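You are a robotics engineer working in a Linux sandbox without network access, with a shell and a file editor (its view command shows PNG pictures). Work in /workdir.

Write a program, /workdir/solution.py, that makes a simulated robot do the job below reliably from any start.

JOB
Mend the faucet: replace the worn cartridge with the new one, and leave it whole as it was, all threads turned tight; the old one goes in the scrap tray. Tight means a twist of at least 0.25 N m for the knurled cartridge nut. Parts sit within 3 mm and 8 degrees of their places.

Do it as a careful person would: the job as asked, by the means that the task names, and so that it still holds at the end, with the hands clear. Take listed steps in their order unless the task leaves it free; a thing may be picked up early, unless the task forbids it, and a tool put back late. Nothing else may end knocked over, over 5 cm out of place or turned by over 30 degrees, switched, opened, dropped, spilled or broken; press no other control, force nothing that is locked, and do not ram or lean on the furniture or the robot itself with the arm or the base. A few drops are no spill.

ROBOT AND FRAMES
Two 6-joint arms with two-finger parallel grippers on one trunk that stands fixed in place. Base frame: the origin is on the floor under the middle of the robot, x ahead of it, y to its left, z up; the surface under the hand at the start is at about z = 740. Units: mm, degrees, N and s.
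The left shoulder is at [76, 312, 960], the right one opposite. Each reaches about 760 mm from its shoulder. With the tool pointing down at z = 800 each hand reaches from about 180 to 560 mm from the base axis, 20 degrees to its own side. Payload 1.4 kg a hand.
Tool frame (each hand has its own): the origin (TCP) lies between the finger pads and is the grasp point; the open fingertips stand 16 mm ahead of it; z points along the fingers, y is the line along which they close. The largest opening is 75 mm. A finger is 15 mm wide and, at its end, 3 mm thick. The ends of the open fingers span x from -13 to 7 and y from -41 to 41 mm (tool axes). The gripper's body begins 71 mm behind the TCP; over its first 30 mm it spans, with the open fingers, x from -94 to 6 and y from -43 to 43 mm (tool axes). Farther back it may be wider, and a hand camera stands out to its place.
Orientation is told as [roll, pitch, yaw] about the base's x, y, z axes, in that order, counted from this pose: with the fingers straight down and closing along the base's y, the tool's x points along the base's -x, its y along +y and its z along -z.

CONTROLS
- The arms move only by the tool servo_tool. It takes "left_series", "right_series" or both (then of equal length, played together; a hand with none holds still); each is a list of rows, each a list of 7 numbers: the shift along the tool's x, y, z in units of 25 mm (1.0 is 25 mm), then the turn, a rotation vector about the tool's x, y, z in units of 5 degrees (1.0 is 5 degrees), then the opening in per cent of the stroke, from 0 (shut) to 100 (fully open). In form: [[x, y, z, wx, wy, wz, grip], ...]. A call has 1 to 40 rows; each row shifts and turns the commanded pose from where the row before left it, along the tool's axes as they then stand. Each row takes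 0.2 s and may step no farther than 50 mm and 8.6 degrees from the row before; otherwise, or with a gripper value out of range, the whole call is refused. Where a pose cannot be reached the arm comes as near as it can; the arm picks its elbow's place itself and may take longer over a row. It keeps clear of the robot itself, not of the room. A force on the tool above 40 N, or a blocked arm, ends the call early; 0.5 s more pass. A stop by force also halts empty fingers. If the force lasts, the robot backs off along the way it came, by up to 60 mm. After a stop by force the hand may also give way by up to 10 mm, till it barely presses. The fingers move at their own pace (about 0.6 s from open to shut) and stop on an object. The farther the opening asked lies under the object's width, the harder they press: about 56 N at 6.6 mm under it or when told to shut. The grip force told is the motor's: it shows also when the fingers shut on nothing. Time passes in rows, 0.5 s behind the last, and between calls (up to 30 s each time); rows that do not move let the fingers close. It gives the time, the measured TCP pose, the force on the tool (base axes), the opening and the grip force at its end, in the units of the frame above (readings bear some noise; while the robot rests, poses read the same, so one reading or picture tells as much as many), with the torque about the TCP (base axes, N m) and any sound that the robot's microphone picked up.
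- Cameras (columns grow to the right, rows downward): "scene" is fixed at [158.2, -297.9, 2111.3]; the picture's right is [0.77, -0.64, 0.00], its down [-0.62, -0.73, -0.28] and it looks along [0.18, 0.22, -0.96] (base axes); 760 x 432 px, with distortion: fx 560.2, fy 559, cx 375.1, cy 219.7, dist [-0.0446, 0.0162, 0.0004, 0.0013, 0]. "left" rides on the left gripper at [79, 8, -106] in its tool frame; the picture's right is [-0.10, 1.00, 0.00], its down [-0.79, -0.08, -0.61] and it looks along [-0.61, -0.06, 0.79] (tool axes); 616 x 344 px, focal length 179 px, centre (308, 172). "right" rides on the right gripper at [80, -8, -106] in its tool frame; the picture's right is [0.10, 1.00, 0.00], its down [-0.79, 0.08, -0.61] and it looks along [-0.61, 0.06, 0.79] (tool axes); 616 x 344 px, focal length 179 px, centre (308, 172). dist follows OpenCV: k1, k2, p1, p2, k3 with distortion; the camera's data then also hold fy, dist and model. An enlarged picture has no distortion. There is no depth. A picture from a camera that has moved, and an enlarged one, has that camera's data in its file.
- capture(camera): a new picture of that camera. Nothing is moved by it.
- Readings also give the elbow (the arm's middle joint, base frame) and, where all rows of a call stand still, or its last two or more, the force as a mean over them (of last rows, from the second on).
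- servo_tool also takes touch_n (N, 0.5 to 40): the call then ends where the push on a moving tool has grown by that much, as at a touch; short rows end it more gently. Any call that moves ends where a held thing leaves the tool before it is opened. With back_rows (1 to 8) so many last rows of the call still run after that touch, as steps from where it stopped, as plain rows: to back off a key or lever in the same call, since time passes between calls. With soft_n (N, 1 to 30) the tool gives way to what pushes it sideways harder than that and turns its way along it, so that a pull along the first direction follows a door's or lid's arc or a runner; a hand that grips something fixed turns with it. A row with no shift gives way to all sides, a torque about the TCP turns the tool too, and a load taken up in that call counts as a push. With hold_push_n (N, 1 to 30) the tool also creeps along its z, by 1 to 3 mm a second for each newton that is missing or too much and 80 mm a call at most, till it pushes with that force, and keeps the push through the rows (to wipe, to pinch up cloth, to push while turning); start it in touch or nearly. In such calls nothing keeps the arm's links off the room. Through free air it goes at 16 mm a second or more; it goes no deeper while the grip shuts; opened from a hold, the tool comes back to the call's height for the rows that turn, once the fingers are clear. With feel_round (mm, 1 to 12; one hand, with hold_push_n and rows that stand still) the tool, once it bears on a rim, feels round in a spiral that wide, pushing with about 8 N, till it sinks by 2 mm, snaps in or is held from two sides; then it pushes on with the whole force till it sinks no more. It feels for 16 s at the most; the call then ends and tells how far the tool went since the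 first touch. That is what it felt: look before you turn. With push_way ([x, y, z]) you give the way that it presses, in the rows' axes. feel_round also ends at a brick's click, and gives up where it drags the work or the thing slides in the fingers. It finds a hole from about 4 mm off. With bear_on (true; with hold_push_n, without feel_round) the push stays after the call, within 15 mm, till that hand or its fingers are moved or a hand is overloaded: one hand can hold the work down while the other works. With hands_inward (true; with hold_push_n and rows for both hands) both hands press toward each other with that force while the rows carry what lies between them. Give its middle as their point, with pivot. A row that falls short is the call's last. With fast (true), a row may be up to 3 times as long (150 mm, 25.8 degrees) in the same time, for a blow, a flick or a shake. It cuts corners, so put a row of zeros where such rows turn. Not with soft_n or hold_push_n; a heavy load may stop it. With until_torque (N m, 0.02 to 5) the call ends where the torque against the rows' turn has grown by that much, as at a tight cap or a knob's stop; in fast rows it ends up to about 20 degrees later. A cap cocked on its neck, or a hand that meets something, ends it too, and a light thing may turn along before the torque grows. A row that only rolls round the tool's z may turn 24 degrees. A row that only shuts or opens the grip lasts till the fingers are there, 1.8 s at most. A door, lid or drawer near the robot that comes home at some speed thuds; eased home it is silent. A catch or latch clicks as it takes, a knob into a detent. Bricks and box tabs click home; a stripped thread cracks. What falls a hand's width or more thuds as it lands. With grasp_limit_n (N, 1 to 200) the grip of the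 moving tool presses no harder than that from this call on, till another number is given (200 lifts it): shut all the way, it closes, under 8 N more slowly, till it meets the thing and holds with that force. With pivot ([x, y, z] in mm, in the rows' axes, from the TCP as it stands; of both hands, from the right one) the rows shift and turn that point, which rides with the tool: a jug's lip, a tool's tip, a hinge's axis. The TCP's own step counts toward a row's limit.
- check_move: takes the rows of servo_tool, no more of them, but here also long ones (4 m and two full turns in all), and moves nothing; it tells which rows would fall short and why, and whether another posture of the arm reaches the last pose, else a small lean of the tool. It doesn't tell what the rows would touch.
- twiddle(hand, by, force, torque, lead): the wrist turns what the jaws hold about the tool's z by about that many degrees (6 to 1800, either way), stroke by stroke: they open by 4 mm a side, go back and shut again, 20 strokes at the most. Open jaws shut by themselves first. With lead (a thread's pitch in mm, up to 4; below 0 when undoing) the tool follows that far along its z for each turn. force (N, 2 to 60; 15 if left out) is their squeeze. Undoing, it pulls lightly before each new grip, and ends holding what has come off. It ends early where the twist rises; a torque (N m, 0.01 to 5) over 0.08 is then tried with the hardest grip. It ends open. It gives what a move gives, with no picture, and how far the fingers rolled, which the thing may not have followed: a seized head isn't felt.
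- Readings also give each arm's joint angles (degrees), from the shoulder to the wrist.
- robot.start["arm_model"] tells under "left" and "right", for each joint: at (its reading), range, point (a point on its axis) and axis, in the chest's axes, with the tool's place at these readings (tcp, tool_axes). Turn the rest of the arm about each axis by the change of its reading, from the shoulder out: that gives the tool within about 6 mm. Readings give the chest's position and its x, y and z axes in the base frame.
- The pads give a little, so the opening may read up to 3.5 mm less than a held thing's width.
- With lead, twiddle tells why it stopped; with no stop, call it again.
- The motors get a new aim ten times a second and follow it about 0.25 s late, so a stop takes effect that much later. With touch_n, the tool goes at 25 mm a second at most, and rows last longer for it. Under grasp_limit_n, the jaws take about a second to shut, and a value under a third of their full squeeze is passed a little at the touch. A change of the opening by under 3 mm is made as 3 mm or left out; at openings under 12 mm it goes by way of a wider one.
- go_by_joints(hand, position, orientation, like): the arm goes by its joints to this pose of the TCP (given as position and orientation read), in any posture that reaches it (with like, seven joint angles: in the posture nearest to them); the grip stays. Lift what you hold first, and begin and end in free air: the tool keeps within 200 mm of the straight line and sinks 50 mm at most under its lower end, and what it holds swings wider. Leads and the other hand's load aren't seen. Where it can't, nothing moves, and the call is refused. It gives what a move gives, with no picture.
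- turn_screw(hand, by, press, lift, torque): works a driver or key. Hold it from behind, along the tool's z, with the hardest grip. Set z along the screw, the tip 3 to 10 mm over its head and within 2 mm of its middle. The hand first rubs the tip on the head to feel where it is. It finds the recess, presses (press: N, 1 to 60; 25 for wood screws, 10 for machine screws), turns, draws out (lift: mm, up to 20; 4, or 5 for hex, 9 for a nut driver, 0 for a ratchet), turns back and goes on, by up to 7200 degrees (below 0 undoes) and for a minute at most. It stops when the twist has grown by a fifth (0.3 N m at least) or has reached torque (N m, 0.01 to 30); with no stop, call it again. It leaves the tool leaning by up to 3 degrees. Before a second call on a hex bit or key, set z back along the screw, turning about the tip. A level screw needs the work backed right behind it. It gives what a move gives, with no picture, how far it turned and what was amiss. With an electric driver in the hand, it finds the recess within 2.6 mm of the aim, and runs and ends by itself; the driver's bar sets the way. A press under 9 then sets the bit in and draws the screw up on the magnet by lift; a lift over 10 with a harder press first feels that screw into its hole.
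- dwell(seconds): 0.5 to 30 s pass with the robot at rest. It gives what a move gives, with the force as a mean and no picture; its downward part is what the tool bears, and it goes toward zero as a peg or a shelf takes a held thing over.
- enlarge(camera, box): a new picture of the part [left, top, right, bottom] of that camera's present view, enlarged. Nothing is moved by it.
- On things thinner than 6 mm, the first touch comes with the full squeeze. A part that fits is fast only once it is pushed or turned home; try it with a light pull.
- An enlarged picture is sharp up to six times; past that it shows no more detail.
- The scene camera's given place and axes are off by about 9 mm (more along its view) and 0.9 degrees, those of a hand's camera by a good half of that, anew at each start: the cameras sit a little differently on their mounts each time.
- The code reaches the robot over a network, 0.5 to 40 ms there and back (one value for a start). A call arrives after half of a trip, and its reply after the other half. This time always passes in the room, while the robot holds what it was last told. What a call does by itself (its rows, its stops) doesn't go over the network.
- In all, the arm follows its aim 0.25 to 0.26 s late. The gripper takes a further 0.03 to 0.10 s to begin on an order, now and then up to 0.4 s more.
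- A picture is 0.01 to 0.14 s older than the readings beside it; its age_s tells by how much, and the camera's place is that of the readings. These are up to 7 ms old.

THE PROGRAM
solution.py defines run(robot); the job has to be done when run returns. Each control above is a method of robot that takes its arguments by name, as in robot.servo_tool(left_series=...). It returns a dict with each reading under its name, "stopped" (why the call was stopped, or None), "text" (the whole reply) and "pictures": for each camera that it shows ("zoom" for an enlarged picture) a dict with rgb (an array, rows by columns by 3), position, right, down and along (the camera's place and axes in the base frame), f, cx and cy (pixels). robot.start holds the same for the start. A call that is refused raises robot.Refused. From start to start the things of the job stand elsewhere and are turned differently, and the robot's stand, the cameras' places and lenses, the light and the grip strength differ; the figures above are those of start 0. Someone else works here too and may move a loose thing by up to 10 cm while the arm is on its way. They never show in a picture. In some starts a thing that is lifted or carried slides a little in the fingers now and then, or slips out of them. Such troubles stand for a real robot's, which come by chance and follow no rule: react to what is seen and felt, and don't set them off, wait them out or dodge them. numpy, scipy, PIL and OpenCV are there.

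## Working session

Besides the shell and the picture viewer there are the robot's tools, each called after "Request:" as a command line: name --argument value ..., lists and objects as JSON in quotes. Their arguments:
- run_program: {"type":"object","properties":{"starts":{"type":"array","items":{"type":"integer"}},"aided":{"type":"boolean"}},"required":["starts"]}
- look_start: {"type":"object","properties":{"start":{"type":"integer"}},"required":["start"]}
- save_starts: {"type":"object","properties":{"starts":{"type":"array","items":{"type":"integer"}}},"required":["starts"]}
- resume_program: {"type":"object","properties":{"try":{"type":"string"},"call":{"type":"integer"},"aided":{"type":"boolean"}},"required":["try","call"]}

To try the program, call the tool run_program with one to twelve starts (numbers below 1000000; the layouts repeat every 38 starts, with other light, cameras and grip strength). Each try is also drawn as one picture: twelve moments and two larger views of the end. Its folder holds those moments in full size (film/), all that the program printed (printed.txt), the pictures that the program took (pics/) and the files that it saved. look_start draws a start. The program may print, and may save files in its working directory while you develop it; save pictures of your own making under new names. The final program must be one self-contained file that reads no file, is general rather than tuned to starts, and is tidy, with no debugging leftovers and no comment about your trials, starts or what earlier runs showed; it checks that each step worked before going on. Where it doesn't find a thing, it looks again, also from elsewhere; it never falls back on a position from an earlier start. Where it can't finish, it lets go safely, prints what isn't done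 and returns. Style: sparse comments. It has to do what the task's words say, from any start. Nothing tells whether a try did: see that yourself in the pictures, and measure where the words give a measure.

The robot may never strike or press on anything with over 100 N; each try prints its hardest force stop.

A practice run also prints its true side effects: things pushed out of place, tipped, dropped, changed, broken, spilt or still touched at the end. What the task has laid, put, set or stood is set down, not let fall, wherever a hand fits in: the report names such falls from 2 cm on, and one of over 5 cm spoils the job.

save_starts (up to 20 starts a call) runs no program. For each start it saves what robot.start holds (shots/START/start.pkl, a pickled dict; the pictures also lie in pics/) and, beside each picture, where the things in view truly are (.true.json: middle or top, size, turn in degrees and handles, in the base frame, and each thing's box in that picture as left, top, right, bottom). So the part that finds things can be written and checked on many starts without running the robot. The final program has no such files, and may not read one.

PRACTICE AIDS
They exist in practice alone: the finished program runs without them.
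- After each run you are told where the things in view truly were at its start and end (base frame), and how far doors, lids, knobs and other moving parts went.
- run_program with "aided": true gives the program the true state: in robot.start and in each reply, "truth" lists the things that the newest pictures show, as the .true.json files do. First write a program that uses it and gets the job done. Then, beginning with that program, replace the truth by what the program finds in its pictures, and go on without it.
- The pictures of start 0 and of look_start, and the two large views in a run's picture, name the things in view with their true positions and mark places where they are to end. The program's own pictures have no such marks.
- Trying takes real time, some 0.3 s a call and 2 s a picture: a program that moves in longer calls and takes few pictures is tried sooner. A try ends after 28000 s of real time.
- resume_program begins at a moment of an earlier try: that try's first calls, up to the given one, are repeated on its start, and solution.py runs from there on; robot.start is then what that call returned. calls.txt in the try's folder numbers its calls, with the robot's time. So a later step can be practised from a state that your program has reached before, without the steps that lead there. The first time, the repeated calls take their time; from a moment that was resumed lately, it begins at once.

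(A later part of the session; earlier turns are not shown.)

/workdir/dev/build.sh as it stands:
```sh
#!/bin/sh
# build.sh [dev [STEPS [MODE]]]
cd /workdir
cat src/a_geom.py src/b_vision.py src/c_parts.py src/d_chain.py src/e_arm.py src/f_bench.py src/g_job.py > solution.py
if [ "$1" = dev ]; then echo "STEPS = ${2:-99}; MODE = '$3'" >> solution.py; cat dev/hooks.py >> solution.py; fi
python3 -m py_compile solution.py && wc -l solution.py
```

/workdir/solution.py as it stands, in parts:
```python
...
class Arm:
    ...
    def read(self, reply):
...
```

```bash
cd /workdir && cat src/f_bench.py
```

```text
# ---------------------------------------------------------------- the table from above

CELL = 5.0
GRID = np.mgrid[0:1000:CELL, -800:800:CELL].transpose(1, 2, 0)
LIFT, LOW = 80.0, 35.0

# How far things may be from where they are thought to be.
FIXED = spread(0.2, 0.2, 0.01, 0.01, 0.01, 0.05)
MOUNTED = spread(0.6, 0.6, 1, 1.5, 1.5, 3)
STANDING = spread(4, 4, 0.4, 0.2, 0.2, 4)
LEANING = spread(3, 3, 2, 3, 3, 4)
MOVED = spread(9, 9, 0.4, 0.2, 0.2, 10)
FALLEN = spread(9, 9, 3, 6, 6, 10)
PERCHED = spread(4, 4, 4, 8, 8, 10)

# Poses for a part with the cost of each; `mounted` tells whether they are on the faucet.
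Goal = namedtuple('Goal', 'poses costs mounted')


def cells(points):
    index = np.clip(np.rint((points[..., :2] - GRID[0, 0]) / CELL), 0, np.array(GRID.shape[:2]) - 1).astype(int)
    return index[..., 0], index[..., 1]


def grown(image, radius):
    """A mask or height map widened by a radius, or narrowed by a negative one."""
    disc = cv2.getStructuringElement(cv2.MORPH_ELLIPSE, (2 * round(abs(radius) / CELL) + 1,) * 2)
    return (cv2.dilate if radius > 0 else cv2.erode)(image.astype(np.float32), disc).astype(image.dtype)


def top_view(picture, eye, level=0.0):
    return picture.colours(apply(inv(eye), np.dstack([GRID, np.full(GRID.shape[:2], TABLE + level)])))


def has_colour(picture, thing, T):
    inner = (thing.points + np.random.default_rng(0).permutation(thing.points)) / 2
    return thing.colour == 'grey' or np.mean(picture.colours(apply(T, inner)) == thing.colour) > 0.15


def gaps(tools, points, ground):
    """How high the lowest of the points stays over the ground, at each pose of the tool."""
    found = [np.zeros(0)]
    for first in range(0, len(tools), 2000):
        T = tools[first:first + 2000]
        room = points @ T[:, :3, :3].transpose(0, 2, 1) + T[:, None, :3, 3]
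        found.append((room[..., 2] - ground[cells(room)]).min(1))
    return np.concatenate(found)


class Bench:
    """What stands where, and how the hands get about and look at it."""

    def __init__(self, robot):
        self.robot, self.errors = robot, Errors()
        self.arms = [Arm(robot, side, self.errors) for side in ('left', 'right')]
        self.faucet = Thing('faucet', BODY, 'teal', 7000, 8, (90, 270, 0, 180), 0.44)
        self.tray = Thing('scrap tray', TRAY, 'yellow', 13000, 12)
        self.worn, self.new = cartridge('worn cartridge', 'brown'), cartridge('new cartridge', 'blue')
        side, over = (90, 0, 0), (180, 0, 0)
        self.nut = Part('nut', NUT, 'yellow', 1800, 10, width=47, tips=2, seat=94, mouth=104.5, capture=1.2, tumbles=[side, over])
        self.ring = Part('ring', RING, 'red', 850, 6, width=31.3, tips=2.7, seat=103, mouth=116, capture=1.3, tumbles=[side])
        self.dome = Part('dome', DOME, 'grey', 1100, 30, (0,), 0.6, width=52.4, tips=3, seat=86, mouth=102.7, capture=1.0, tumbles=[side, over])
        self.lever = Part('lever', LEVER, 'grey', 2000, 22, (0, 180), 0.6, width=29.4, tips=2, seat=120.5, mouth=138, capture=0.6,
                          tumbles=[(0, 0, 0), (0, 90, 0), (0, -90, 0), over], lean=-12, yaws=(90,), tilts=(12, 6, 0, -6, -12, -18),
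                          makeshifts=itertools.product((90, -90), (30, 12, 0, -18, -35, -50), (0, 9)))
        self.things = [self.faucet, self.tray, self.worn, self.new, self.nut, self.ring, self.dome, self.lever]
        for part in self.worn, self.nut, self.ring, self.dome, self.lever:
            part.base, part.at = self.faucet, upright((0, 0, part.seat))
        self.nut.at = raised(self.nut.at, -THREAD)
        self.lever.at = stepped(self.lever.at, (0, 0, 0, -3, 0, 0))
        self.clutter = np.full(GRID.shape[:2], TABLE + 1)
        self.table_hues = {}
        for arm in self.arms:
            picture = Picture(arm.lens)
            pixels = picture.project(apply(inv(arm.eye), np.mgrid[250:650:10, -450:450:10, TABLE:TABLE + 1].reshape(3, -1).T))
            hues = picture.at(picture.hues, pixels[picture.shows(pixels)])
            self.table_hues[arm.side] = np.median(np.vstack([hues[hues[:, 0] > 0.1], (0.2, -0.05)]), axis=0)
        self.lug_seen = False

    def holder(self, part):
        return next((arm for arm in self.arms if arm.held is part), None)

    def standing(self):
        return [thing for thing in self.things if not (self.holder(thing) or thing.fallen or (thing.base or thing).at is None)]

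    # -------- keeping clear

    def ground(self, skip=(), margin=10):
        """How high things stand on and near each cell."""
        heights = self.clutter.copy()
        for thing in self.standing():
            if thing not in skip and thing.base not in skip:
                points = apply(thing.T, thing.points)
                np.maximum.at(heights, cells(points), points[:, 2])
        return grown(heights, margin)

    def rate(self, arm, part, tools, mounted):
        """The cost of taking or leaving the part with the tool at each pose; infinite where that can't be done."""
        flat = tools.reshape(-1, 4, 4)
        lean = np.degrees(np.arccos(np.clip(flat[:, 2, :3] @ tool_at((0, 0, 0), 0, part.lean)[2, :3], -1, 1)))
        costs = np.where(mounted & (lean > 28), np.inf, lean / 25)
        # The lever can be gripped in one direction only, so the wrist may have to give way for it.
        least = -13 if mounted and part is self.lever else 2.5
        for height in 0, self.lift(part, mounted):
            joints, spare = arm.solve(raised(flat, height))
            costs += np.where(spare > least, 8 / spare.clip(2.5, 30) + (2.5 - spare).clip(0) + abs(joints - arm.joints).max(1) / 600, np.inf)
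        near = np.isfinite(costs)
        for margin, cost in (25, 1.0), (10, 5.0), (5, np.inf):
            ground = self.ground([part, self.faucet] if mounted else [part], margin)
            near[near] = gaps(flat[near], hand_points(part.opening), ground) < -0.5
            costs[near] += cost
        return costs.reshape(tools.shape[:-2])

    @staticmethod
    def lift(part, mounted):
        return part.clear + 9 - part.seat if mounted else LIFT

    def spots(self, part, lie=np.eye(4)):
        """Bare places on the table for a part, the roomiest and nearest to the faucet first."""
        places = GRID[::8, ::8][self.ground([part])[::8, ::8] <= TABLE]
        poses = np.array([upright((*place, TABLE), yaw) for place in places if 280 < place[0] < 600 for yaw in range(0, 360, 30)])
        poses = poses.reshape(-1, 4, 4) @ lie
        poses = poses[gaps(poses, part.points, self.ground([part], 25)) > -0.5]
        costs = np.linalg.norm(poses[:, :2, 3] - self.faucet.T[:2, 3], axis=1) / 400
        return Goal(poses, costs + 0.5 * (gaps(poses, part.points, self.ground([part], 60)) < -0.5), False)

    def route(self, arm, goal):
        """Joint angles between which the hand and its load keep clear of everything, from here to the goal."""
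        points = hand_points(arm.width)
        if arm.held:
            points = np.vstack([points, apply(arm.grasp, arm.held.points)])
        ground = np.maximum(self.ground(), TABLE + 55)
        ends = arm.true([arm.joints, goal])
        at_ends = gaps(ends, points, ground)

        def is_clear(a, b, margin):
            tools = arm.true(np.linspace(a, b, int(abs(b - a).max() / 1.2) + 3))
            needed = np.full(len(tools), margin)
            for end, gap in zip(ends, at_ends):
                near = np.linalg.norm(tools[:, :2, 3] - end[:2, 3], axis=1) < (45 if gap > 2 else 8)
                needed[near] = np.minimum(needed[near], gap - 2)
            return np.all(gaps(tools, points, ground) >= needed)

        def stops(T):
            inward = (arm.chain.points[0] - T[:3, 3]) * (1, 1, 0)
            joints, spare = arm.solve([shifted(T, inward / norm(inward) * back + UP * up) for back in (0, 60, 130) for up in (0, 25, 70, 130)])
            return joints[spare > 1]

        for margin in 20.0, 8.0:
            firsts = [q for q in stops(ends[0]) if is_clear(arm.joints, q, margin)]
            lasts = [q for q in stops(ends[1]) if is_clear(q, goal, margin)]
            ways = [[arm.joints, a, b, goal] for a in [arm.joints, *firsts] for b in [goal, *lasts]]
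            for way in sorted(ways, key=lambda way: np.sqrt(np.linalg.norm(np.diff(way, axis=0), axis=1)).sum()):
                if is_clear(way[1], way[2], margin):
                    return way
        raise Trouble('there is no clear way for the hand')

    def park(self, arm):
        if norm(arm.joints - arm.home) > 6:
            self.swing(arm, arm.home)

    def travel(self, arm, T):
        (goal,), (spare,) = arm.reach(T)
        if spare < 0:
            raise Trouble('the arm cannot reach that far')
        for other in self.arms:
            if other is not arm:
                self.park(other)
        self.swing(arm, goal)

    def swing(self, arm, goal):
        arm.anchor()
        way, path = self.route(arm, goal), []
        for a, b in zip(way, way[1:]):
            tools = arm.true(np.linspace(a, b, 9))
            length = 8 * max(max(norm(s[:3]) / 38, norm(s[3:]) / 6.5) for s in map(between, tools, tools[1:]))
            path += [a + (b - a) * s for s in eased(length) if length > 0.01]
        arm.follow(path or [goal])
        if arm.stopped or norm(arm.lag) > 20:
            arm.lose_track()
            raise Trouble('the arm was held up on its way')

    # -------- seeing

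    def shoot(self, arm, points, margin=8.0, most=5.0):
        points = padded(points, margin)
        if arm.held:
            points = np.vstack([points, apply(arm.tool @ arm.grasp, arm.held.points * 1.2)])
        picture = arm.picture(points, most)
        picture.table_hue = self.table_hues[arm.side]
        arm.cover_fingers(picture)
        return picture

    def shape_of(self, thing):
        return thing.shape + [Placed(piece, part.at) for part in self.things if part.base is thing and not self.holder(part)
                              for piece in part.shape]

    def solids(self, arm, thing, T):
        """What may hide a thing at T from the camera."""
        back = inv(arm.eye)
        found = [(other.shape, back @ other.T) for other in self.standing()
                 if thing not in (other, other.base) and norm(other.T[:2, 3] - T[:2, 3]) < 130]
        return found + [(arm.held.shape, inv(arm.camera) @ arm.grasp)] if arm.held not in (None, thing) else found

    def sway(self, arm, thing, T):
        """How a thing at T seems to move with each of the errors."""
        sway = np.zeros((6, 30))
        sway[:, arm.index] = jacobian(lambda change: inv(arm.true(arm.joints, change)[0]) @ T, 12)
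        sway[:, -6:] = np.kron(np.eye(2), T[:3, :3].T) * (self.faucet in (thing, thing.base))
        return sway

    def sight(self, arm, picture, thing, poses, own, least=0.4, favour=0.0):
        """Fit the thing to the picture near one of the poses, with the spread `own`; this also corrects the arm.

        The first pose is given up only for one that fits better by `favour`.
        """
        fits = []
        for T in poses:
            sway, prior, axes = self.sway(arm, thing, T), inv(arm.eye) @ T, np.kron(np.eye(2), T[:3, :3])
            cov = sway @ self.errors.cov @ sway.T + axes.T @ own @ axes
            fit = locate(picture, self.shape_of(thing), prior, cov, self.solids(arm, thing, T))
            if fit.score >= least and fit.count > 35 and (not thing.fallen or has_colour(picture, thing, fit.T)):
                fits.append((fit.score + favour * (T is poses[0]), fit, sway, cov, prior))
        if not fits:
            return False
        _, fit, sway, cov, prior = max(fits, key=lambda item: item[0])
        self.errors.cov[-6:, -6:] += own * (thing is self.faucet)
        self.errors.learn(sway, cov, between(prior, fit.T), fit.cov)
        x, y, *_, yaw = self.errors.mean[-6:]
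        self.errors.mean[-6:] = 0
        if self.faucet.seen_by:
            self.faucet.at = pose((x, y, 0)) @ self.faucet.at @ upright((0, 0, 0), yaw)
        if thing.base:
            thing.at = inv(thing.base.T) @ arm.eye @ fit.T
        else:
            thing.put(arm.eye @ fit.T, arm)
        return True

    def sight_faucet(self, arm, picture):
        if self.sight(arm, picture, self.faucet, [self.faucet.T], FIXED, 0.57):
            return True
        self.errors.doubt(arm.index)
        return self.sight(arm, picture, self.faucet, [self.faucet.T], FIXED)

    def sight_held(self, arm, picture):
        """Measure how the part lies in the fingers; it may have slid along the pads or swung between them."""
        part, prior = arm.held, inv(arm.camera) @ arm.grasp
        J = jacobian(lambda step: stepped(pose((-3, 0, 8)), step) @ pose((3, 0, -8)) @ arm.grasp, 6)
        others = self.solids(arm, part, arm.tool)
        near, far = (locate(picture, part.shape, prior, J @ spread(*sigmas) @ J.T, others)
                     for sigmas in ((1.5, 0.6, 1.5, 0.7, 3, 1.5), (5, 0.7, 6, 0.8, 9, 3)))
        fit = far if far.score > near.score + 0.04 else near
        if fit.score > 0.35:
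            arm.grasp = arm.camera @ fit.T
        return fit.score > 0.35

    def look(self, arm, thing, heights=(0,)):
        """Look at a thing where it is thought to be, and at the part in the hand."""
        base = thing.base or thing
        points = [apply(other.T, other.points) for other in self.standing() if base in (other, other.base)]
        sway = self.sway(arm, base, base.T)[:3]
        picture = self.shoot(arm, np.vstack(points), 8 + 2 * np.sqrt(np.diag(sway @ self.errors.cov @ sway.T).max()))
        if arm.held and not self.sight_held(arm, picture):
            raise Trouble(f'the {arm.held.name} cannot be made out in the fingers')
        if base is self.faucet:
            seen = self.sight_faucet(arm, picture)
        else:
            seen = self.sight(arm, picture, base, [base.T], STANDING if base.flat else LEANING)
        if seen and thing.base:
            seen = self.sight(arm, picture, thing, [raised(thing.T, height) for height in heights], MOUNTED, favour=0.05)
        return picture if seen else None

    def view(self, place, arms, level=30.0, shun=()):
        """Bring a hand's camera over a place, at a yaw unlike those to shun. Returns the arm."""
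        yaws, tilts, aways = np.reshape(np.meshgrid(range(-120, 121, 15), (0, -15, -30, -45), (130, 200, 300)), (3, -1))
        tools = np.array([tool_at((*place[:2], TABLE + level), yaw, tilt) @ pose((0, 0, -away)) for yaw, tilt, away in zip(yaws, tilts, aways)])
        clear = gaps(tools, hand_points(75), np.maximum(self.ground(margin=35), TABLE + 60)) > 25
        for yaw in shun:
            clear &= abs(yaws - yaw) > 35
        options = []
        for arm in arms:
            joints, spare = arm.solve(tools)
            costs = abs(joints - arm.joints).max(1) / 150 - tilts / 30 + aways / 50 + 8 / spare.clip(2, 30)
            costs[~clear | (spare < 4)] = np.inf
            options.append((costs.min(), arm, tools[costs.argmin()]))
        cost, arm, tool = min(options, key=lambda option: option[0])
        if np.isfinite(cost):
            self.travel(arm, tool)
            return arm

    def overview(self, arm, lookout):
        self.travel(arm, lookout)
        return self.shoot(arm, lookout[None, :3, 3], most=1)

    def cover_known(self, picture, eye, margin, but=None):
        for thing in self.standing():
            for points in thing.pieces if but is None or but not in (thing, thing.base) else ():
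                picture.cover(apply(inv(eye) @ thing.T, padded(points, margin)))

    def patches(self, picture, eye, thing):
        """Patches on the table that look like the thing, each as its cost, its middle and its direction."""
        self.cover_known(picture, eye, 3, thing)
        view = top_view(picture, eye, thing.level)
        if thing.colour == 'grey':
            view[grown(self.clutter == TABLE + LOW, 10)] = ''
        gap = np.clip(thing.area / 300, 10, 22)
        count, labels = cv2.connectedComponents(grown(grown(view == thing.colour, gap), -gap).astype(np.uint8))
        found = []
        for patch in (labels == k for k in range(1, count)):
            size, around = patch.sum() * CELL ** 2 / thing.area, view[grown(patch, 25) & ~grown(patch, 10)]
            if 0.2 < size < 4 and np.sum(around == 'table') > 0.3 * np.sum(around != ''):
                middle, (length, breadth), angle = cv2.minAreaRect(GRID[patch].astype(np.float32))
                far = norm(middle - eye[:2, 3]) / 500 if thing.at is None else norm(middle - thing.T[:2, 3]) / 150
                found.append((abs(np.log(size)) + far, middle, angle - 90 * (length > breadth)))
        return sorted(found)[:3]

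    def places_for(self, thing, arm):
        """Where to look for a thing: where it was, where its like shows from high up, then all over the table."""
        if thing.at is not None:
            yield thing.T[:2, 3]
        for lookout in arm.lookouts:
            yield from (middle for _, middle, _ in self.patches(self.overview(arm, lookout), arm.eye, thing))
        yield from itertools.product((520, 340), (250, 450, 50, -150, -350))

    def find(self, thing, arms=None):
        """Find a thing with a hand's camera."""
        self.lug_seen &= thing is not self.new
        if thing.fallen and norm(thing.T[:2, 3] - self.faucet.T[:2, 3]) < 60 and self.find_perched(thing):
            return
        level = 75 if thing is self.faucet else 30
        for least in thing.sure, thing.sure - 0.1:
            for place in self.places_for(thing, (arms or self.arms)[0]):
                arm = self.view(place, arms or self.arms, level) or self.view(place, self.arms, level)
                if arm and self.find_near(arm, thing, place, level, least):
                    return
        raise Trouble(f'the {thing.name} was not found')

    def find_near(self, arm, thing, place, level, least):
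        if thing.seen_by and norm(thing.T[:2, 3] - place) < 20:
            picture = self.shoot(arm, apply(thing.T, thing.points), 25)
            if self.sight(arm, picture, thing, [thing.T], MOVED if thing.flat else FALLEN, least):
                return True
        for _, middle, yaw in self.patches(self.shoot(arm, np.array([(*place, TABLE)]), 170), arm.eye, thing):
            if norm(np.subtract(middle, place)) > 60 and self.view(middle, [arm], level):
                place = middle
            poses, tumbled = thing.lies(middle, yaw), thing.tumbled(middle, yaw)
            points = np.vstack([apply(T, thing.points) for T in poses + tumbled])
            picture = self.shoot(arm, points, 40 if thing is self.faucet else 20)
            if not thing.fallen and self.sight(arm, picture, thing, poses, MOVED, least):
                return True
            if tumbled and self.sight(arm, picture, thing, poses + tumbled, FALLEN, least):
                return True
        return False

    def find_perched(self, part):
        """Look for a fallen part on the faucet."""
        arm = self.view(self.faucet.T[:3, 3], [self.faucet.seen_by], 125)
        if not arm:
            return False
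        picture = self.shoot(arm, apply(self.faucet.T, np.vstack([self.faucet.points, part.points + UP * part.clear])), 30)
        self.sight(arm, picture, self.faucet, [self.faucet.T], FIXED)
        leans = [(0, 0, 0), (18, 0, 0), (-18, 0, 0), (0, 18, 0), (0, -18, 0)]
        poses = [pose(self.faucet.T[:3, 3] + UP * z, lean) @ upright((0, 0, 0), yaw_of(part.T))
                 for z in np.arange(part.seat + 2, part.clear + 4, 9) for lean in leans]
        if not self.sight(arm, picture, part, poses, PERCHED, 0.5):
            return False
        part.base, part.at = self.faucet, inv(self.faucet.T) @ part.T
        return True

    def find_lug(self, part):
        """The stem tells a cartridge's yaw but for quarter turns; see on which side the lug stands out."""
        arm, shun = part.seen_by, []
        probes = np.mgrid[-1.5:1.6:1, 18.3:19.5:0.5, 27:34.5:1].reshape(3, -1).T
        while tilt_of(part.T) < 10 and len(shun) < 4:
            picture = self.look(arm, part)
            if not picture:
                break
            shares = []
            for quarter in range(4):
                T = inv(arm.eye) @ stepped(part.T, (0, 0, 0, 0, 0, 90 * quarter))
                points = apply(T, probes)
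                rays = probes - inv(T)[:3, 3]
                along = probes[:, None] + (rays / np.linalg.norm(rays, axis=1)[:, None])[:, None] * np.arange(-50, 51)[:, None]
                seen = picture.colours(points[~BARREL.contains(along, -0.7).any(1)])
                shares.append(np.sum(seen == part.colour) / (np.sum(seen != '') + 8))
            if max(shares) > 0.55 and sorted(shares)[-2] < 0.25:
                part.at = stepped(part.T, (0, 0, 0, 0, 0, 90 * np.argmax(shares)))
                return True
            shun.append(yaw_of(arm.tool @ pose(turn=TOOL_DOWN)))
            if not self.view(part.T[:3, 3], [arm], shun=shun):
                break
        return False

    def calibrate(self, arm):
        arm.fingers(75)
        for lookout in arm.lookouts:
            self.travel(arm, lookout)
            if arm.find_camera():
                return
        raise Trouble(f'the {arm.side} camera does not show the fingers')

    def survey(self):
        for arm in self.arms:
            self.calibrate(arm)
        self.find(self.faucet)
        arm, shots = self.faucet.seen_by, []
        for lookout in reversed(arm.lookouts):
            shots.append((self.overview(arm, lookout), arm.joints))
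            # From some sides the faucet looks much the same with its spout the other way round.
            poses = [self.faucet.T, self.faucet.T @ upright((0, 0, 0), 180)]
            self.sight(arm, self.shoot(arm, apply(poses[0], self.faucet.points), 55), self.faucet, poses, spread(2, 2, 0, 0, 0, 2), favour=0.02)
        views = [(picture, arm.true(joints)[0] @ arm.camera) for picture, joints in shots]
        for thing in self.tray, self.new:
            found = sorted(patch for view in views for patch in self.patches(*view, thing))
            if found:
                thing.at = thing.lies(*found[0][1:])[0]
            else:
                self.find(thing)
        self.chart(views)

    def chart(self, views):
        """Map what else stands about: low clutter, and large tall things such as the leaflet."""
        for view in views:
            self.cover_known(*view, 15)
        colours = np.array([top_view(*view) for view in views])
        taken = ~(colours == 'table').any(0)
        tall = grown(grown(grown(taken & (colours == 'grey').any(0), 25), -80), 60)
        depth = np.zeros(GRID.shape[:2])
        for row in range(1, len(depth)):
            depth[row] = (depth[row - 1] + CELL) * tall[row]
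        low = grown(grown(taken, -5), 5) * np.where(np.isin(colours, ('grey', 'green')).any(0), LOW, 1.0)
        self.clutter = TABLE + np.where(tall, np.minimum(3 * depth, 235), low)
        self.clutter[GRID[..., 0] < 145] = TABLE + 200
```

```bash
cd /workdir && cat src/g_job.py
```

```text
# ---------------------------------------------------------------- the job

class Mender(Bench):

    def plan(self, part, goal):
        """An arm and a grasp that bring the part to the goal; else those for a stop on the table, with that stop."""
        def best(costs):
            arm = min(self.arms, key=lambda arm: costs[arm].min(initial=np.inf))
            return (arm, part.grasps[costs[arm].argmin()]) if np.isfinite(costs[arm]).any() else None

        def rated(arm, goal, able=True):
            costs = np.full((len(goal.poses), len(part.grasps)), np.inf)
            able = able & ~(part.makeshift & goal.mounted)
            costs[:, able] = self.rate(arm, part, goal.poses[:, None] @ part.grasps[able], goal.mounted) + goal.costs[:, None]
            return costs + part.makeshift

        start = {arm: rated(arm, Goal(part.T[None], np.zeros(1), bool(part.base)))[0] for arm in self.arms}
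        choice = best({arm: start[arm] + rated(arm, goal, np.isfinite(start[arm])).min(0, initial=np.inf) for arm in self.arms})
        if choice:
            return *choice, None
        stops = self.spots(part, part.lie)
        finish = {arm: rated(arm, goal).min(0, initial=np.inf) for arm in self.arms}
        onward = np.min([(rated(arm, stops, np.isfinite(finish[arm])) + finish[arm]).min(1) for arm in self.arms], axis=0)
        stops = Goal(stops.poses[np.isfinite(onward)], onward[np.isfinite(onward)], False)
        choice = best({arm: start[arm] + rated(arm, stops, np.isfinite(start[arm])).min(0, initial=np.inf) for arm in self.arms})
        if not choice:
            raise Trouble(f'no hand can bring the {part.name} where it has to go')
        return *choice, stops

    def take(self, part, goal):
        """Pick the part up in a way that suits the goal, changing hands or grips on the table if need be."""
        for _ in range(12):
            arm = self.holder(part)
            if arm:
                if np.isfinite(self.rate(arm, part, goal.poses @ inv(arm.grasp), goal.mounted)).any():
                    return arm
                self.set_down(arm, self.spots(part))
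            if not (part.base or part.seen_by):
                self.find(part)
            if part is self.new and goal.mounted and not self.lug_seen:
                self.lug_seen = not part.base and self.find_lug(part)
                if not self.lug_seen:
                    self.move_aside(part)
                    continue
            arm, grasp, stops = self.plan(part, goal)
            if not part.base and part.seen_by is not arm:
                self.find(part, [arm])
            elif self.pick(arm, part, grasp) and stops:
                self.set_down(arm, stops)
        raise Trouble(f'the {part.name} could not be picked up')

    def close_on(self, arm, part, grasp, lift):
        """Come down on the part, looking on the way, and shut the fingers. Returns whether they hold it."""
        arm.fingers(part.opening)
        self.travel(arm, raised(part.T @ grasp, lift))
        if not self.look(arm, part):
            if part.base:
                part.lose(part.T)
            part.seen_by = None
            return False
        arm.move(raised(part.T @ grasp, lift))
        arm.move(raised(part.T @ grasp, 6), 10)
        if not arm.stopped and arm.lag[2] > -8 and self.look(arm, part):
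            for higher in 0, 1.5:
                arm.move(raised(part.T @ grasp, higher), 5)
                arm.settle(1.2)
                if arm.stopped or norm(arm.lag) > 3:
                    break
                arm.fingers(0)
                if abs(arm.width - part.width) < 2.5:
                    arm.relax()
                    return True
                arm.fingers(part.opening)
        arm.relax()
        arm.rise((part.T @ grasp)[2, 3] + lift - arm.aimed[2, 3])
        return False

    def pick(self, arm, part, grasp):
        lift = max(20.0, part.clear + 9 - part.at[2, 3]) if part.base else LIFT
        if not self.close_on(arm, part, grasp, lift):
            return False
        arm.hold(part, grasp)
        start, joints = arm.aimed, arm.aim
        arm.rise(lift, 6, free=False)
        # The joints are soft: a push fit lets go only when the command is well beyond the hand.
        for pull in range(12, 0 if part is self.nut else 90, 12):
            if arm.stopped or arm.lag[2] < 15:
                break
            arm.ramp(arm.aim + arm.lead + (arm.aim - joints) * pull / lift, 6)
        if arm.tool[2, 3] < start[2, 3] + lift - 15:
            arm.relax()
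            arm.move(start, 6, free=False)
            self.let_go(arm, lift)
            raise Trouble(f'the {part.name} does not come off')
        part.base = None
        arm.ramp(arm.aim + arm.lead)
        return True

    def let_go(self, arm, lift):
        part = arm.held
        arm.relax()
        arm.held = None
        arm.fingers(part.opening)
        arm.rise(lift)

    def lower(self, arm, T):
        """Put the held part down at T, by touch."""
        part, tool = arm.held, T @ inv(arm.grasp)
        arm.move(raised(tool, LIFT))
        arm.move(raised(tool, 8), 10)
        arm.move(raised(tool, -7), 3, free=False)
        for _ in range(9):
            if arm.stopped or arm.lag[2] < -5:
                break
            arm.rise(-5, 3, free=False)
        found = arm.tool @ arm.grasp
        if not -40 < found[2, 3] - T[2, 3] < 12:
            arm.relax()
            arm.move(raised(tool, LIFT))
            raise Trouble(f'the {part.name} found no footing')
        part.put(pose((*found[:2, 3], T[2, 3]), T[:3, :3]), arm)
        self.let_go(arm, LIFT)

    def hover(self, arm, goal):
        """Carry the held part over the best of the goal's poses, and return that."""
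        part = arm.held
        costs = goal.costs + self.rate(arm, part, goal.poses @ inv(arm.grasp), goal.mounted)
        if not np.isfinite(costs).any():
            raise Trouble(f'the hand cannot bring the {part.name} there')
        T = goal.poses[costs.argmin()]
        self.travel(arm, raised(T @ inv(arm.grasp), self.lift(part, goal.mounted)))
        return T

    def set_down(self, arm, goal):
        part = arm.held
        for _ in range(6):
            T = self.hover(arm, goal)
            footprint = np.zeros(GRID.shape[:2], bool)
            footprint[cells(apply(T, part.points))] = True
            footprint = grown(footprint, 20)
            points = np.c_[GRID[footprint], np.full(footprint.sum(), TABLE)]
            picture = self.shoot(arm, points)
            self.sight_held(arm, picture)
            picture.cover(apply(inv(arm.camera) @ arm.grasp, padded(part.points, 3)))
            if np.sum(~np.isin(picture.colours(apply(inv(arm.eye), points)), ('', 'table'))) <= 4:
                self.lower(arm, T)
                if not self.look(arm, part):
                    part.lose(part.T)
                    self.find(part)
                return
            goal = goal._replace(costs=np.where(np.linalg.norm(goal.poses[:, :3, 3] - T[:3, 3], axis=1) < 60, np.inf, goal.costs))
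        raise Trouble(f'there is no room to set the {part.name} down')

    def move_aside(self, part):
        self.set_down(self.take(part, self.spots(part)), self.spots(part))

    def put_aside(self, part):
        if part.fallen:
            self.find(part)
        if part.base or self.holder(part) or not part.flat or tilt_of(part.T) > 45:
            self.move_aside(part)

    def in_tray(self):
        poses = [self.tray.T @ upright((0, y, 4), yaw) @ self.worn.lie for y in (0, -15, 15) for yaw in range(0, 360, 30)]
        return Goal(np.array(poses), np.repeat([0, 0.7, 0.7], 12), False)

    def scrap(self):
        worn = self.worn
        for _ in range(6):
            if worn.fallen:
                self.find(worn)
            if not self.holder(worn) and np.all(abs(apply(inv(self.tray.T) @ worn.T, worn.points)[:, :2]) < (52, 67)):
                return
            arm = self.take(worn, self.in_tray())
            if self.tray.seen_by is not arm:
                self.find(self.tray, [arm])
                continue
            place = inv(self.tray.T) @ self.hover(arm, self.in_tray())
            if not self.look(arm, self.tray):
                self.tray.seen_by = None
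                continue
            self.lower(arm, self.tray.T @ place)
            if not self.look(arm, worn):
                worn.lose(worn.T)
        raise Trouble('the worn cartridge could not be brought to the tray')

    # -------- the nut

    def stroke(self, arm):
        """A lean of the hand, and the yaws between which it can work the nut."""
        yaws, options, ground = np.arange(-150, 151, 5), [], self.ground([self.faucet])
        for tilt in 0, -5, -10, -15, -20:
            tools = np.array([self.at_nut(yaw, tilt) for yaw in yaws])
            able = np.all([arm.solve(raised(tools, height))[1] > 4 for height in (-12, 16)], axis=0)
            able &= gaps(tools, hand_points(75), ground) > 5
            for run in np.split(yaws, np.flatnonzero(np.diff(able)) + 1):
                middle = (run[0] + run[-1]) / 2
                if able[yaws == run[0]] and arm.solve(self.at_nut(middle, tilt, True))[1] > 2:
                    reach = min(126, run[-1] - run[0])
                    options.append((reach + 3 * tilt, tilt, middle - reach / 2, middle + reach / 2))
        if not options:
            raise Trouble('the hand has no room to turn the nut')
        return max(options)[1:]

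    def at_nut(self, yaw, tilt, clear=False):
        height = self.nut.clear + 9 if clear else self.nut.at[2, 3]
        return upright(self.faucet.T[:3, 3] + UP * height, yaw) @ self.nut.grasp(0, tilt)

    @contextmanager
    def round_nut(self, arm):
        """Keep the open fingers down round the nut. Gives the lean of the hand and the ends of its stroke."""
        tilt, low, high = self.stroke(arm)
        middle = (low + high) / 2
        arm.fingers(70)
        self.travel(arm, self.at_nut(middle, tilt, True))
        if not self.look(arm, self.nut, (0, -3, 3)):
            raise Trouble('the nut is not seen on the faucet')
        arm.move(self.at_nut(middle, tilt, True))
        try:
            arm.move(self.at_nut(middle, tilt), 10)
            yield tilt, low, high
        finally:
            arm.relax()
            if not arm.held:
                arm.fingers(70)
            self.face_nut(arm, middle)
            arm.rise(self.at_nut(middle, tilt, True)[2, 3] - arm.aimed[2, 3], 6, free=False)

    def face_nut(self, arm, yaw):
        arm.turn(self.faucet.T[:3, 3], wrap(yaw - yaw_of(arm.aimed @ pose(turn=TOOL_DOWN))))

    def grip_nut(self, arm, yaw, tilt, look, squeeze=200):
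        arm.fingers(70)
        self.face_nut(arm, yaw)
        arm.anchor()
        if look:
            self.look(arm, self.faucet)
        arm.move(self.at_nut(yaw, tilt))
        arm.settle(1.5)
        arm.fingers(0, squeeze)
        if abs(arm.width - self.nut.width) > 2.5:
            raise Trouble('the fingers missed the nut')
        arm.relax()

    def screw(self, arm, angle, step, rise=0.0, twist=np.inf):
        """Turn the gripped nut by steps, till the twist is reached. Returns the greatest twist and how far the hand rose."""
        before, most, count = arm.tool, 0.0, int(np.ceil(abs(angle) / step))
        for index in range(count):
            arm.turn(self.faucet.T[:3, 3], angle / count, 0 if index else rise)
            most = max(most, arm.twist)
            if most > twist or arm.stopped:
                break
        height = self.nut.at[2, 3] + PITCH * yaw_of(arm.tool @ inv(before)) / 360
        self.nut.at[2, 3] = np.clip(height, self.nut.seat - THREAD, self.nut.seat + 0.5)
        rose = arm.tool[2, 3] - before[2, 3]
        arm.relax()
        return most, rose

    def unscrew(self):
        """Turn the nut back under a light pull, till it comes up with the hand."""
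        arm = self.faucet.seen_by
        with self.round_nut(arm) as (tilt, low, high):
            for count in range(int(7 * 360 / (high - low))):
                self.grip_nut(arm, low, tilt, count % 3 == 0)
                if self.screw(arm, high - low, 180, 16)[1] > 7:
                    arm.hold(self.nut, self.nut.grasp(0, tilt))
                    self.nut.base = None
                    return
        raise Trouble('the nut does not come loose')

    def take_nut_off(self):
        if self.nut.base and self.nut.at[2, 3] < self.nut.seat + 1:
            self.unscrew()
        self.put_aside(self.nut)

    def tighten(self):
        """Run the nut down with a light grip, which cannot overdo it; then pull it tight by small steps."""
        arm = self.faucet.seen_by
        with self.round_nut(arm) as (tilt, low, high):
            for count in range(int(7 * 360 / (high - low))):
                self.grip_nut(arm, high, tilt, count % 3 == 0, 36)
                if self.screw(arm, low - high, 21, -10, 0.25)[0] > 0.25:
                    self.grip_nut(arm, (low + high) / 2, tilt, True)
                    if self.screw(arm, -24, 1.5, 0, 0.55)[0] > 0.42:
                        return
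        raise Trouble('the nut does not get tight')

    # -------- putting together

    def seats(self, part):
        if part in (self.new, self.lever):
            yaws = np.array([yaw_of(self.new.at) if part is self.lever else 0])
        else:
            yaws = np.arange(0, 360, 15)
        poses = np.array([self.faucet.T @ upright((0, 0, part.seat), yaw) for yaw in yaws])
        return Goal(poses, 4.0 * (yaws != 0) * (part in (self.ring, self.dome)), True)

    def offset(self, arm, seat):
        """Where the foot of the held part is, from its seat."""
        return (inv(self.faucet.T @ seat) @ arm.tool @ arm.grasp)[:3, 3]

    def holding(self, arm, seat, place, turn):
        return self.faucet.T @ seat @ pose(place, turn) @ inv(arm.grasp)

    def bring(self, arm, seat, place, turn=(0, 0, 0), step=5.0, free=True):
        arm.move(self.holding(arm, seat, place, turn), step, free=free)

    def see_faucet(self, arm):
        if not self.look(arm, self.faucet):
            raise Trouble('the faucet is not seen')

    def enter(self, arm, seat):
        """Start the held part into its fit, by light touches round the place where it seems to belong."""
        part = arm.held
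        mouth = part.mouth - part.seat
        spots = np.mgrid[-5:5.1:0.25, -5:5.1:0.25].reshape(2, -1).T
        sight = (inv(self.faucet.T @ seat) @ arm.eye)[:2, 3]
        # The camera tells less well along its line of sight than across it.
        away = np.square(spots @ sight / norm(sight) / 1.0) + np.square(spots @ (sight[1], -sight[0]) / norm(sight) / 0.55)
        belief = np.exp(-away / 2) + 0.05 * np.exp(-away / 10)
        catches = 1 / (1 + np.exp((np.linalg.norm(spots[:, None] - spots, axis=2) - part.capture) / 0.2))
        for count in range(30):
            aim = spots[np.argmax(catches @ belief)]
            self.bring(arm, seat, (*aim, mouth + 4))
            if count % 3 == 0:
                self.see_faucet(arm)
                self.bring(arm, seat, (*aim, mouth + 4))
            arm.settle(1.0)
            self.bring(arm, seat, (*aim, mouth - 9), step=3, free=False)
            reached = self.offset(arm, seat)
            if reached[2] < mouth - 4:
                return reached[:2]
            belief *= 1 - 0.85 * catches[np.argmin(np.linalg.norm(spots - reached[:2], axis=1))]
        raise Trouble(f'the {part.name} does not go in')

    def hook(self, arm, seat):
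        """Start the lever leant, so that a corner of the stem finds its socket, and slide it till the corners meet."""
        mouth = self.lever.mouth - self.lever.seat
        for corner in np.array([(-1, 1), (1, -1), (1, 1), (-1, -1)] * 2):
            lean, over = np.array([-6 * corner[1], 6 * corner[0], 0]), (*2.5 * corner, mouth + 6)
            way = [over, (*2.5 * corner, mouth - 12), (*-12 * corner, mouth - 12)]
            if arm.solve([self.holding(arm, seat, place, lean) for place in way])[1].min() < 1.5:
                continue
            self.bring(arm, seat, over, lean)
            self.see_faucet(arm)
            self.bring(arm, seat, over, lean)
            arm.settle(1.0)
            for place in way[1:]:
                self.bring(arm, seat, place, lean, 2.5, free=False)
            for turn in 3, -3:
                self.bring(arm, seat, (0, 0, mouth - 12), lean + (0, 0, turn), 2.5, free=False)
                if self.offset(arm, seat)[2] < mouth - 4:
                    return np.zeros(2)
            arm.relax()
            arm.rise(9, 5, free=False)
        return self.enter(arm, seat)

    def ease_home(self, arm, seat, place):
        """Press the held part down to its seat, rocking it where it sticks and turning it till a lug drops in."""
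        part = arm.held
        rocks = [(0, 0, 0), (3, 0, 0), (-3, 0, 0), (0, 3, 0), (0, -3, 0), (0, 0, 4), (0, 0, -4)]
        if part is self.new:
            rocks[1:1] = [(0, 0, 9), (0, 0, -9), (0, 0, 20), (0, 0, -20)]
        for depth, rock in [(10, rocks[0])] + [(24, rock) for rock in rocks]:
            self.bring(arm, seat, (*place, -depth), rock, free=False)
            if self.offset(arm, seat)[2] < 3:
                return
        raise Trouble(f'the {part.name} sticks short of its seat')

    def snap(self, arm, most):
        """Press harder and harder, till the dome is heard to snap on or the fingers slide."""
        height = arm.tool[2, 3]
        for force in range(9, most + 1, 3):
            if 'snap' in arm.heard or arm.stopped or arm.tool[2, 3] < height - 9:
                break
            arm.press(force)
        arm.relax()

    def press_dome(self, arm):
        """Push the dome home with the fingertips on its top rim, where they cannot slide off."""
        tool = self.dome.T @ pose((0, 0, 32), arm.grasp[:3, :3].T) @ pose((-5, 0, -17))
        arm.fingers(34)
        arm.move(raised(tool, 5), 10)
        arm.settle(1.0)
        arm.move(raised(tool, -5), 4, free=False)
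        self.snap(arm, 42)
        arm.rise(30)
        if 'snap' not in arm.heard:
            raise Trouble('the dome does not snap on')

    def fit(self, part):
        """Put a part on the faucet, and see that it sits there."""
        if part.base or part.fallen:
            self.put_aside(part)
            self.lug_seen = False
        goal = self.seats(part)
        arm = self.take(part, goal)
        seat = inv(self.faucet.T) @ self.hover(arm, goal)
        high, arm.heard = self.lift(part, True), ''
        try:
            self.see_faucet(arm)
            self.bring(arm, seat, (0, 0, high))
            self.ease_home(arm, seat, self.hook(arm, seat) if part is self.lever else self.enter(arm, seat))
            if part is self.dome:
                self.snap(arm, 27)
        except Trouble:
            arm.relax()
            arm.rise(high - self.offset(arm, seat)[2], 6, free=False)
            raise
        part.base, part.at = self.faucet, seat
        self.let_go(arm, high)
        if not self.look(arm, part, (0, 4, 8)):
            part.lose(part.T)
            raise Trouble(f'the {part.name} is not seen on the faucet')
        off = between(seat, part.at)
        if off[2] > 2.8 or norm(off[3:5]) > 7 or abs(off[5]) > 7:
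            raise Trouble(f'the {part.name} does not sit right')
        if part is self.dome and 'snap' not in arm.heard:
            self.press_dome(arm)
        if part is self.dome:
            self.look(arm, self.new)

    def steps(self):
        return [('find the faucet, the new cartridge and the tray', self.survey),
                *[(f'take the {part.name} off', partial(self.put_aside, part)) for part in (self.lever, self.dome, self.ring)],
                ('take the nut off', self.take_nut_off),
                ('put the worn cartridge in the scrap tray', self.scrap),
                *[(f'fit the {part.name}', partial(self.fit, part)) for part in (self.new, self.nut)],
                ('tighten the nut', self.tighten),
                *[(f'fit the {part.name}', partial(self.fit, part)) for part in (self.ring, self.dome, self.lever)]]

    def free_hands(self):
        for arm in self.arms:
            part = arm.held
            if part:
                arm.rise(45, 6, free=False)
                self.set_down(arm, self.spots(part))
                part.lose(part.T)

    def stand_back(self):
        for arm in self.arms:
            self.park(arm)

    def attempt(self, name, step):
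        for _ in range(8):
            try:
                self.free_hands()
                step()
                return True
            except (Trouble, self.robot.Refused) as trouble:
                print(f'{name}: {trouble}')
        return False


def run(robot):
    mender = Mender(robot)
    steps = mender.steps()
    while steps and mender.attempt(*steps[0]):
        steps.pop(0)
    if not mender.attempt('stand back', mender.stand_back):
        steps.append(('take the hands clear', None))
    print('Not done: ' + '; '.join(name for name, _ in steps) if steps else 'The faucet is mended.')
```

```bash
cd /workdir && sh dev/build.sh && python3 - <<'E'
import ast,re,collections
src=open('solution.py').read()
t=ast.parse(src)
defs=[]
for n in ast.walk(t):
    if isinstance(n,(ast.FunctionDef,ast.ClassDef)): defs.append(n.name)
    if isinstance(n,ast.Attribute) and isinstance(n.ctx,ast.Store): defs.append(n.attr)
for n in t.body:
    if isinstance(n,ast.Assign):
        for x in ast.walk(n.targets[0]):
            if isinstance(x,ast.Name): defs.append(x.id)
    if isinstance(n,(ast.Import,ast.ImportFrom)):
        defs+= [a.asname or a.name for a in n.names]
loads=collections.Counter()
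for n in ast.walk(t):
    if isinstance(n,ast.Name) and isinstance(n.ctx,ast.Load): loads[n.id]+=1
    if isinstance(n,ast.Attribute) and isinstance(n.ctx,ast.Load): loads[n.attr]+=1
print(sorted({d for d in defs if not loads[d]}))
# unused args / locals
for n in ast.walk(t):
    if isinstance(n,ast.FunctionDef):
        used={x.id for x in ast.walk(n) if isinstance(x,ast.Name) and isinstance(x.ctx,ast.Load)}
        st={x.id for x in ast.walk(n) if isinstance(x,ast.Name) and isinstance(x.ctx,ast.Store)}|{a.arg for a in n.args.args}
        u=st-used-{'self','_'}
        if u: print(n.name,u)
print(max(len(l) for l in src.splitlines()), sum(len(l)>140 for l in src.splitlines()))
E
grep -n "elbow\b" solution.py | head -20; grep -n "\.rays\|\.elbow" dev/*.py; cat dev/ed.py
```

```text
1716 solution.py
[]
edges {'eye'}
edges {'eye'}
contains {'skin'}
tumbled {'yaw', 'place'}
144 8
543:        """Joint angles with the elbow up, less their errors, and by how many degrees they keep off their limits."""
544:        (swivel, hinge, _, _, side, roll), (base, shoulder, elbow, fore) = self.axes, self.points[:4]
557:        upper, lower = norm(np.cross(hinge, elbow - shoulder)), norm(np.cross(hinge, fore - elbow))
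560:        q1 = angle_about(hinge, elbow - shoulder + about(hinge, q2) @ (fore - elbow), reach)
644:        self.width, self.elbow, self.stopped = reply[name + 'grip_width'], reply[name + 'elbow'], reply['stopped']
def edit(p,*pairs):
    p=p if p[0]=='/' else '/workdir/'+p; s=open(p).read()
    for a,b in zip(pairs[::2],pairs[1::2]):
        assert s.count(a)==1,(s.count(a),a)
        s=s.replace(a,b)
    open(p,'w').write(s)
def span(p,a,b,new):
    p=p if p[0]=='/' else '/workdir/'+p; s=open(p).read(); i=s.index(a); j=s.index(b,i) if b else len(s)
    open(p,'w').write(s[:i]+new+s[j:])
```

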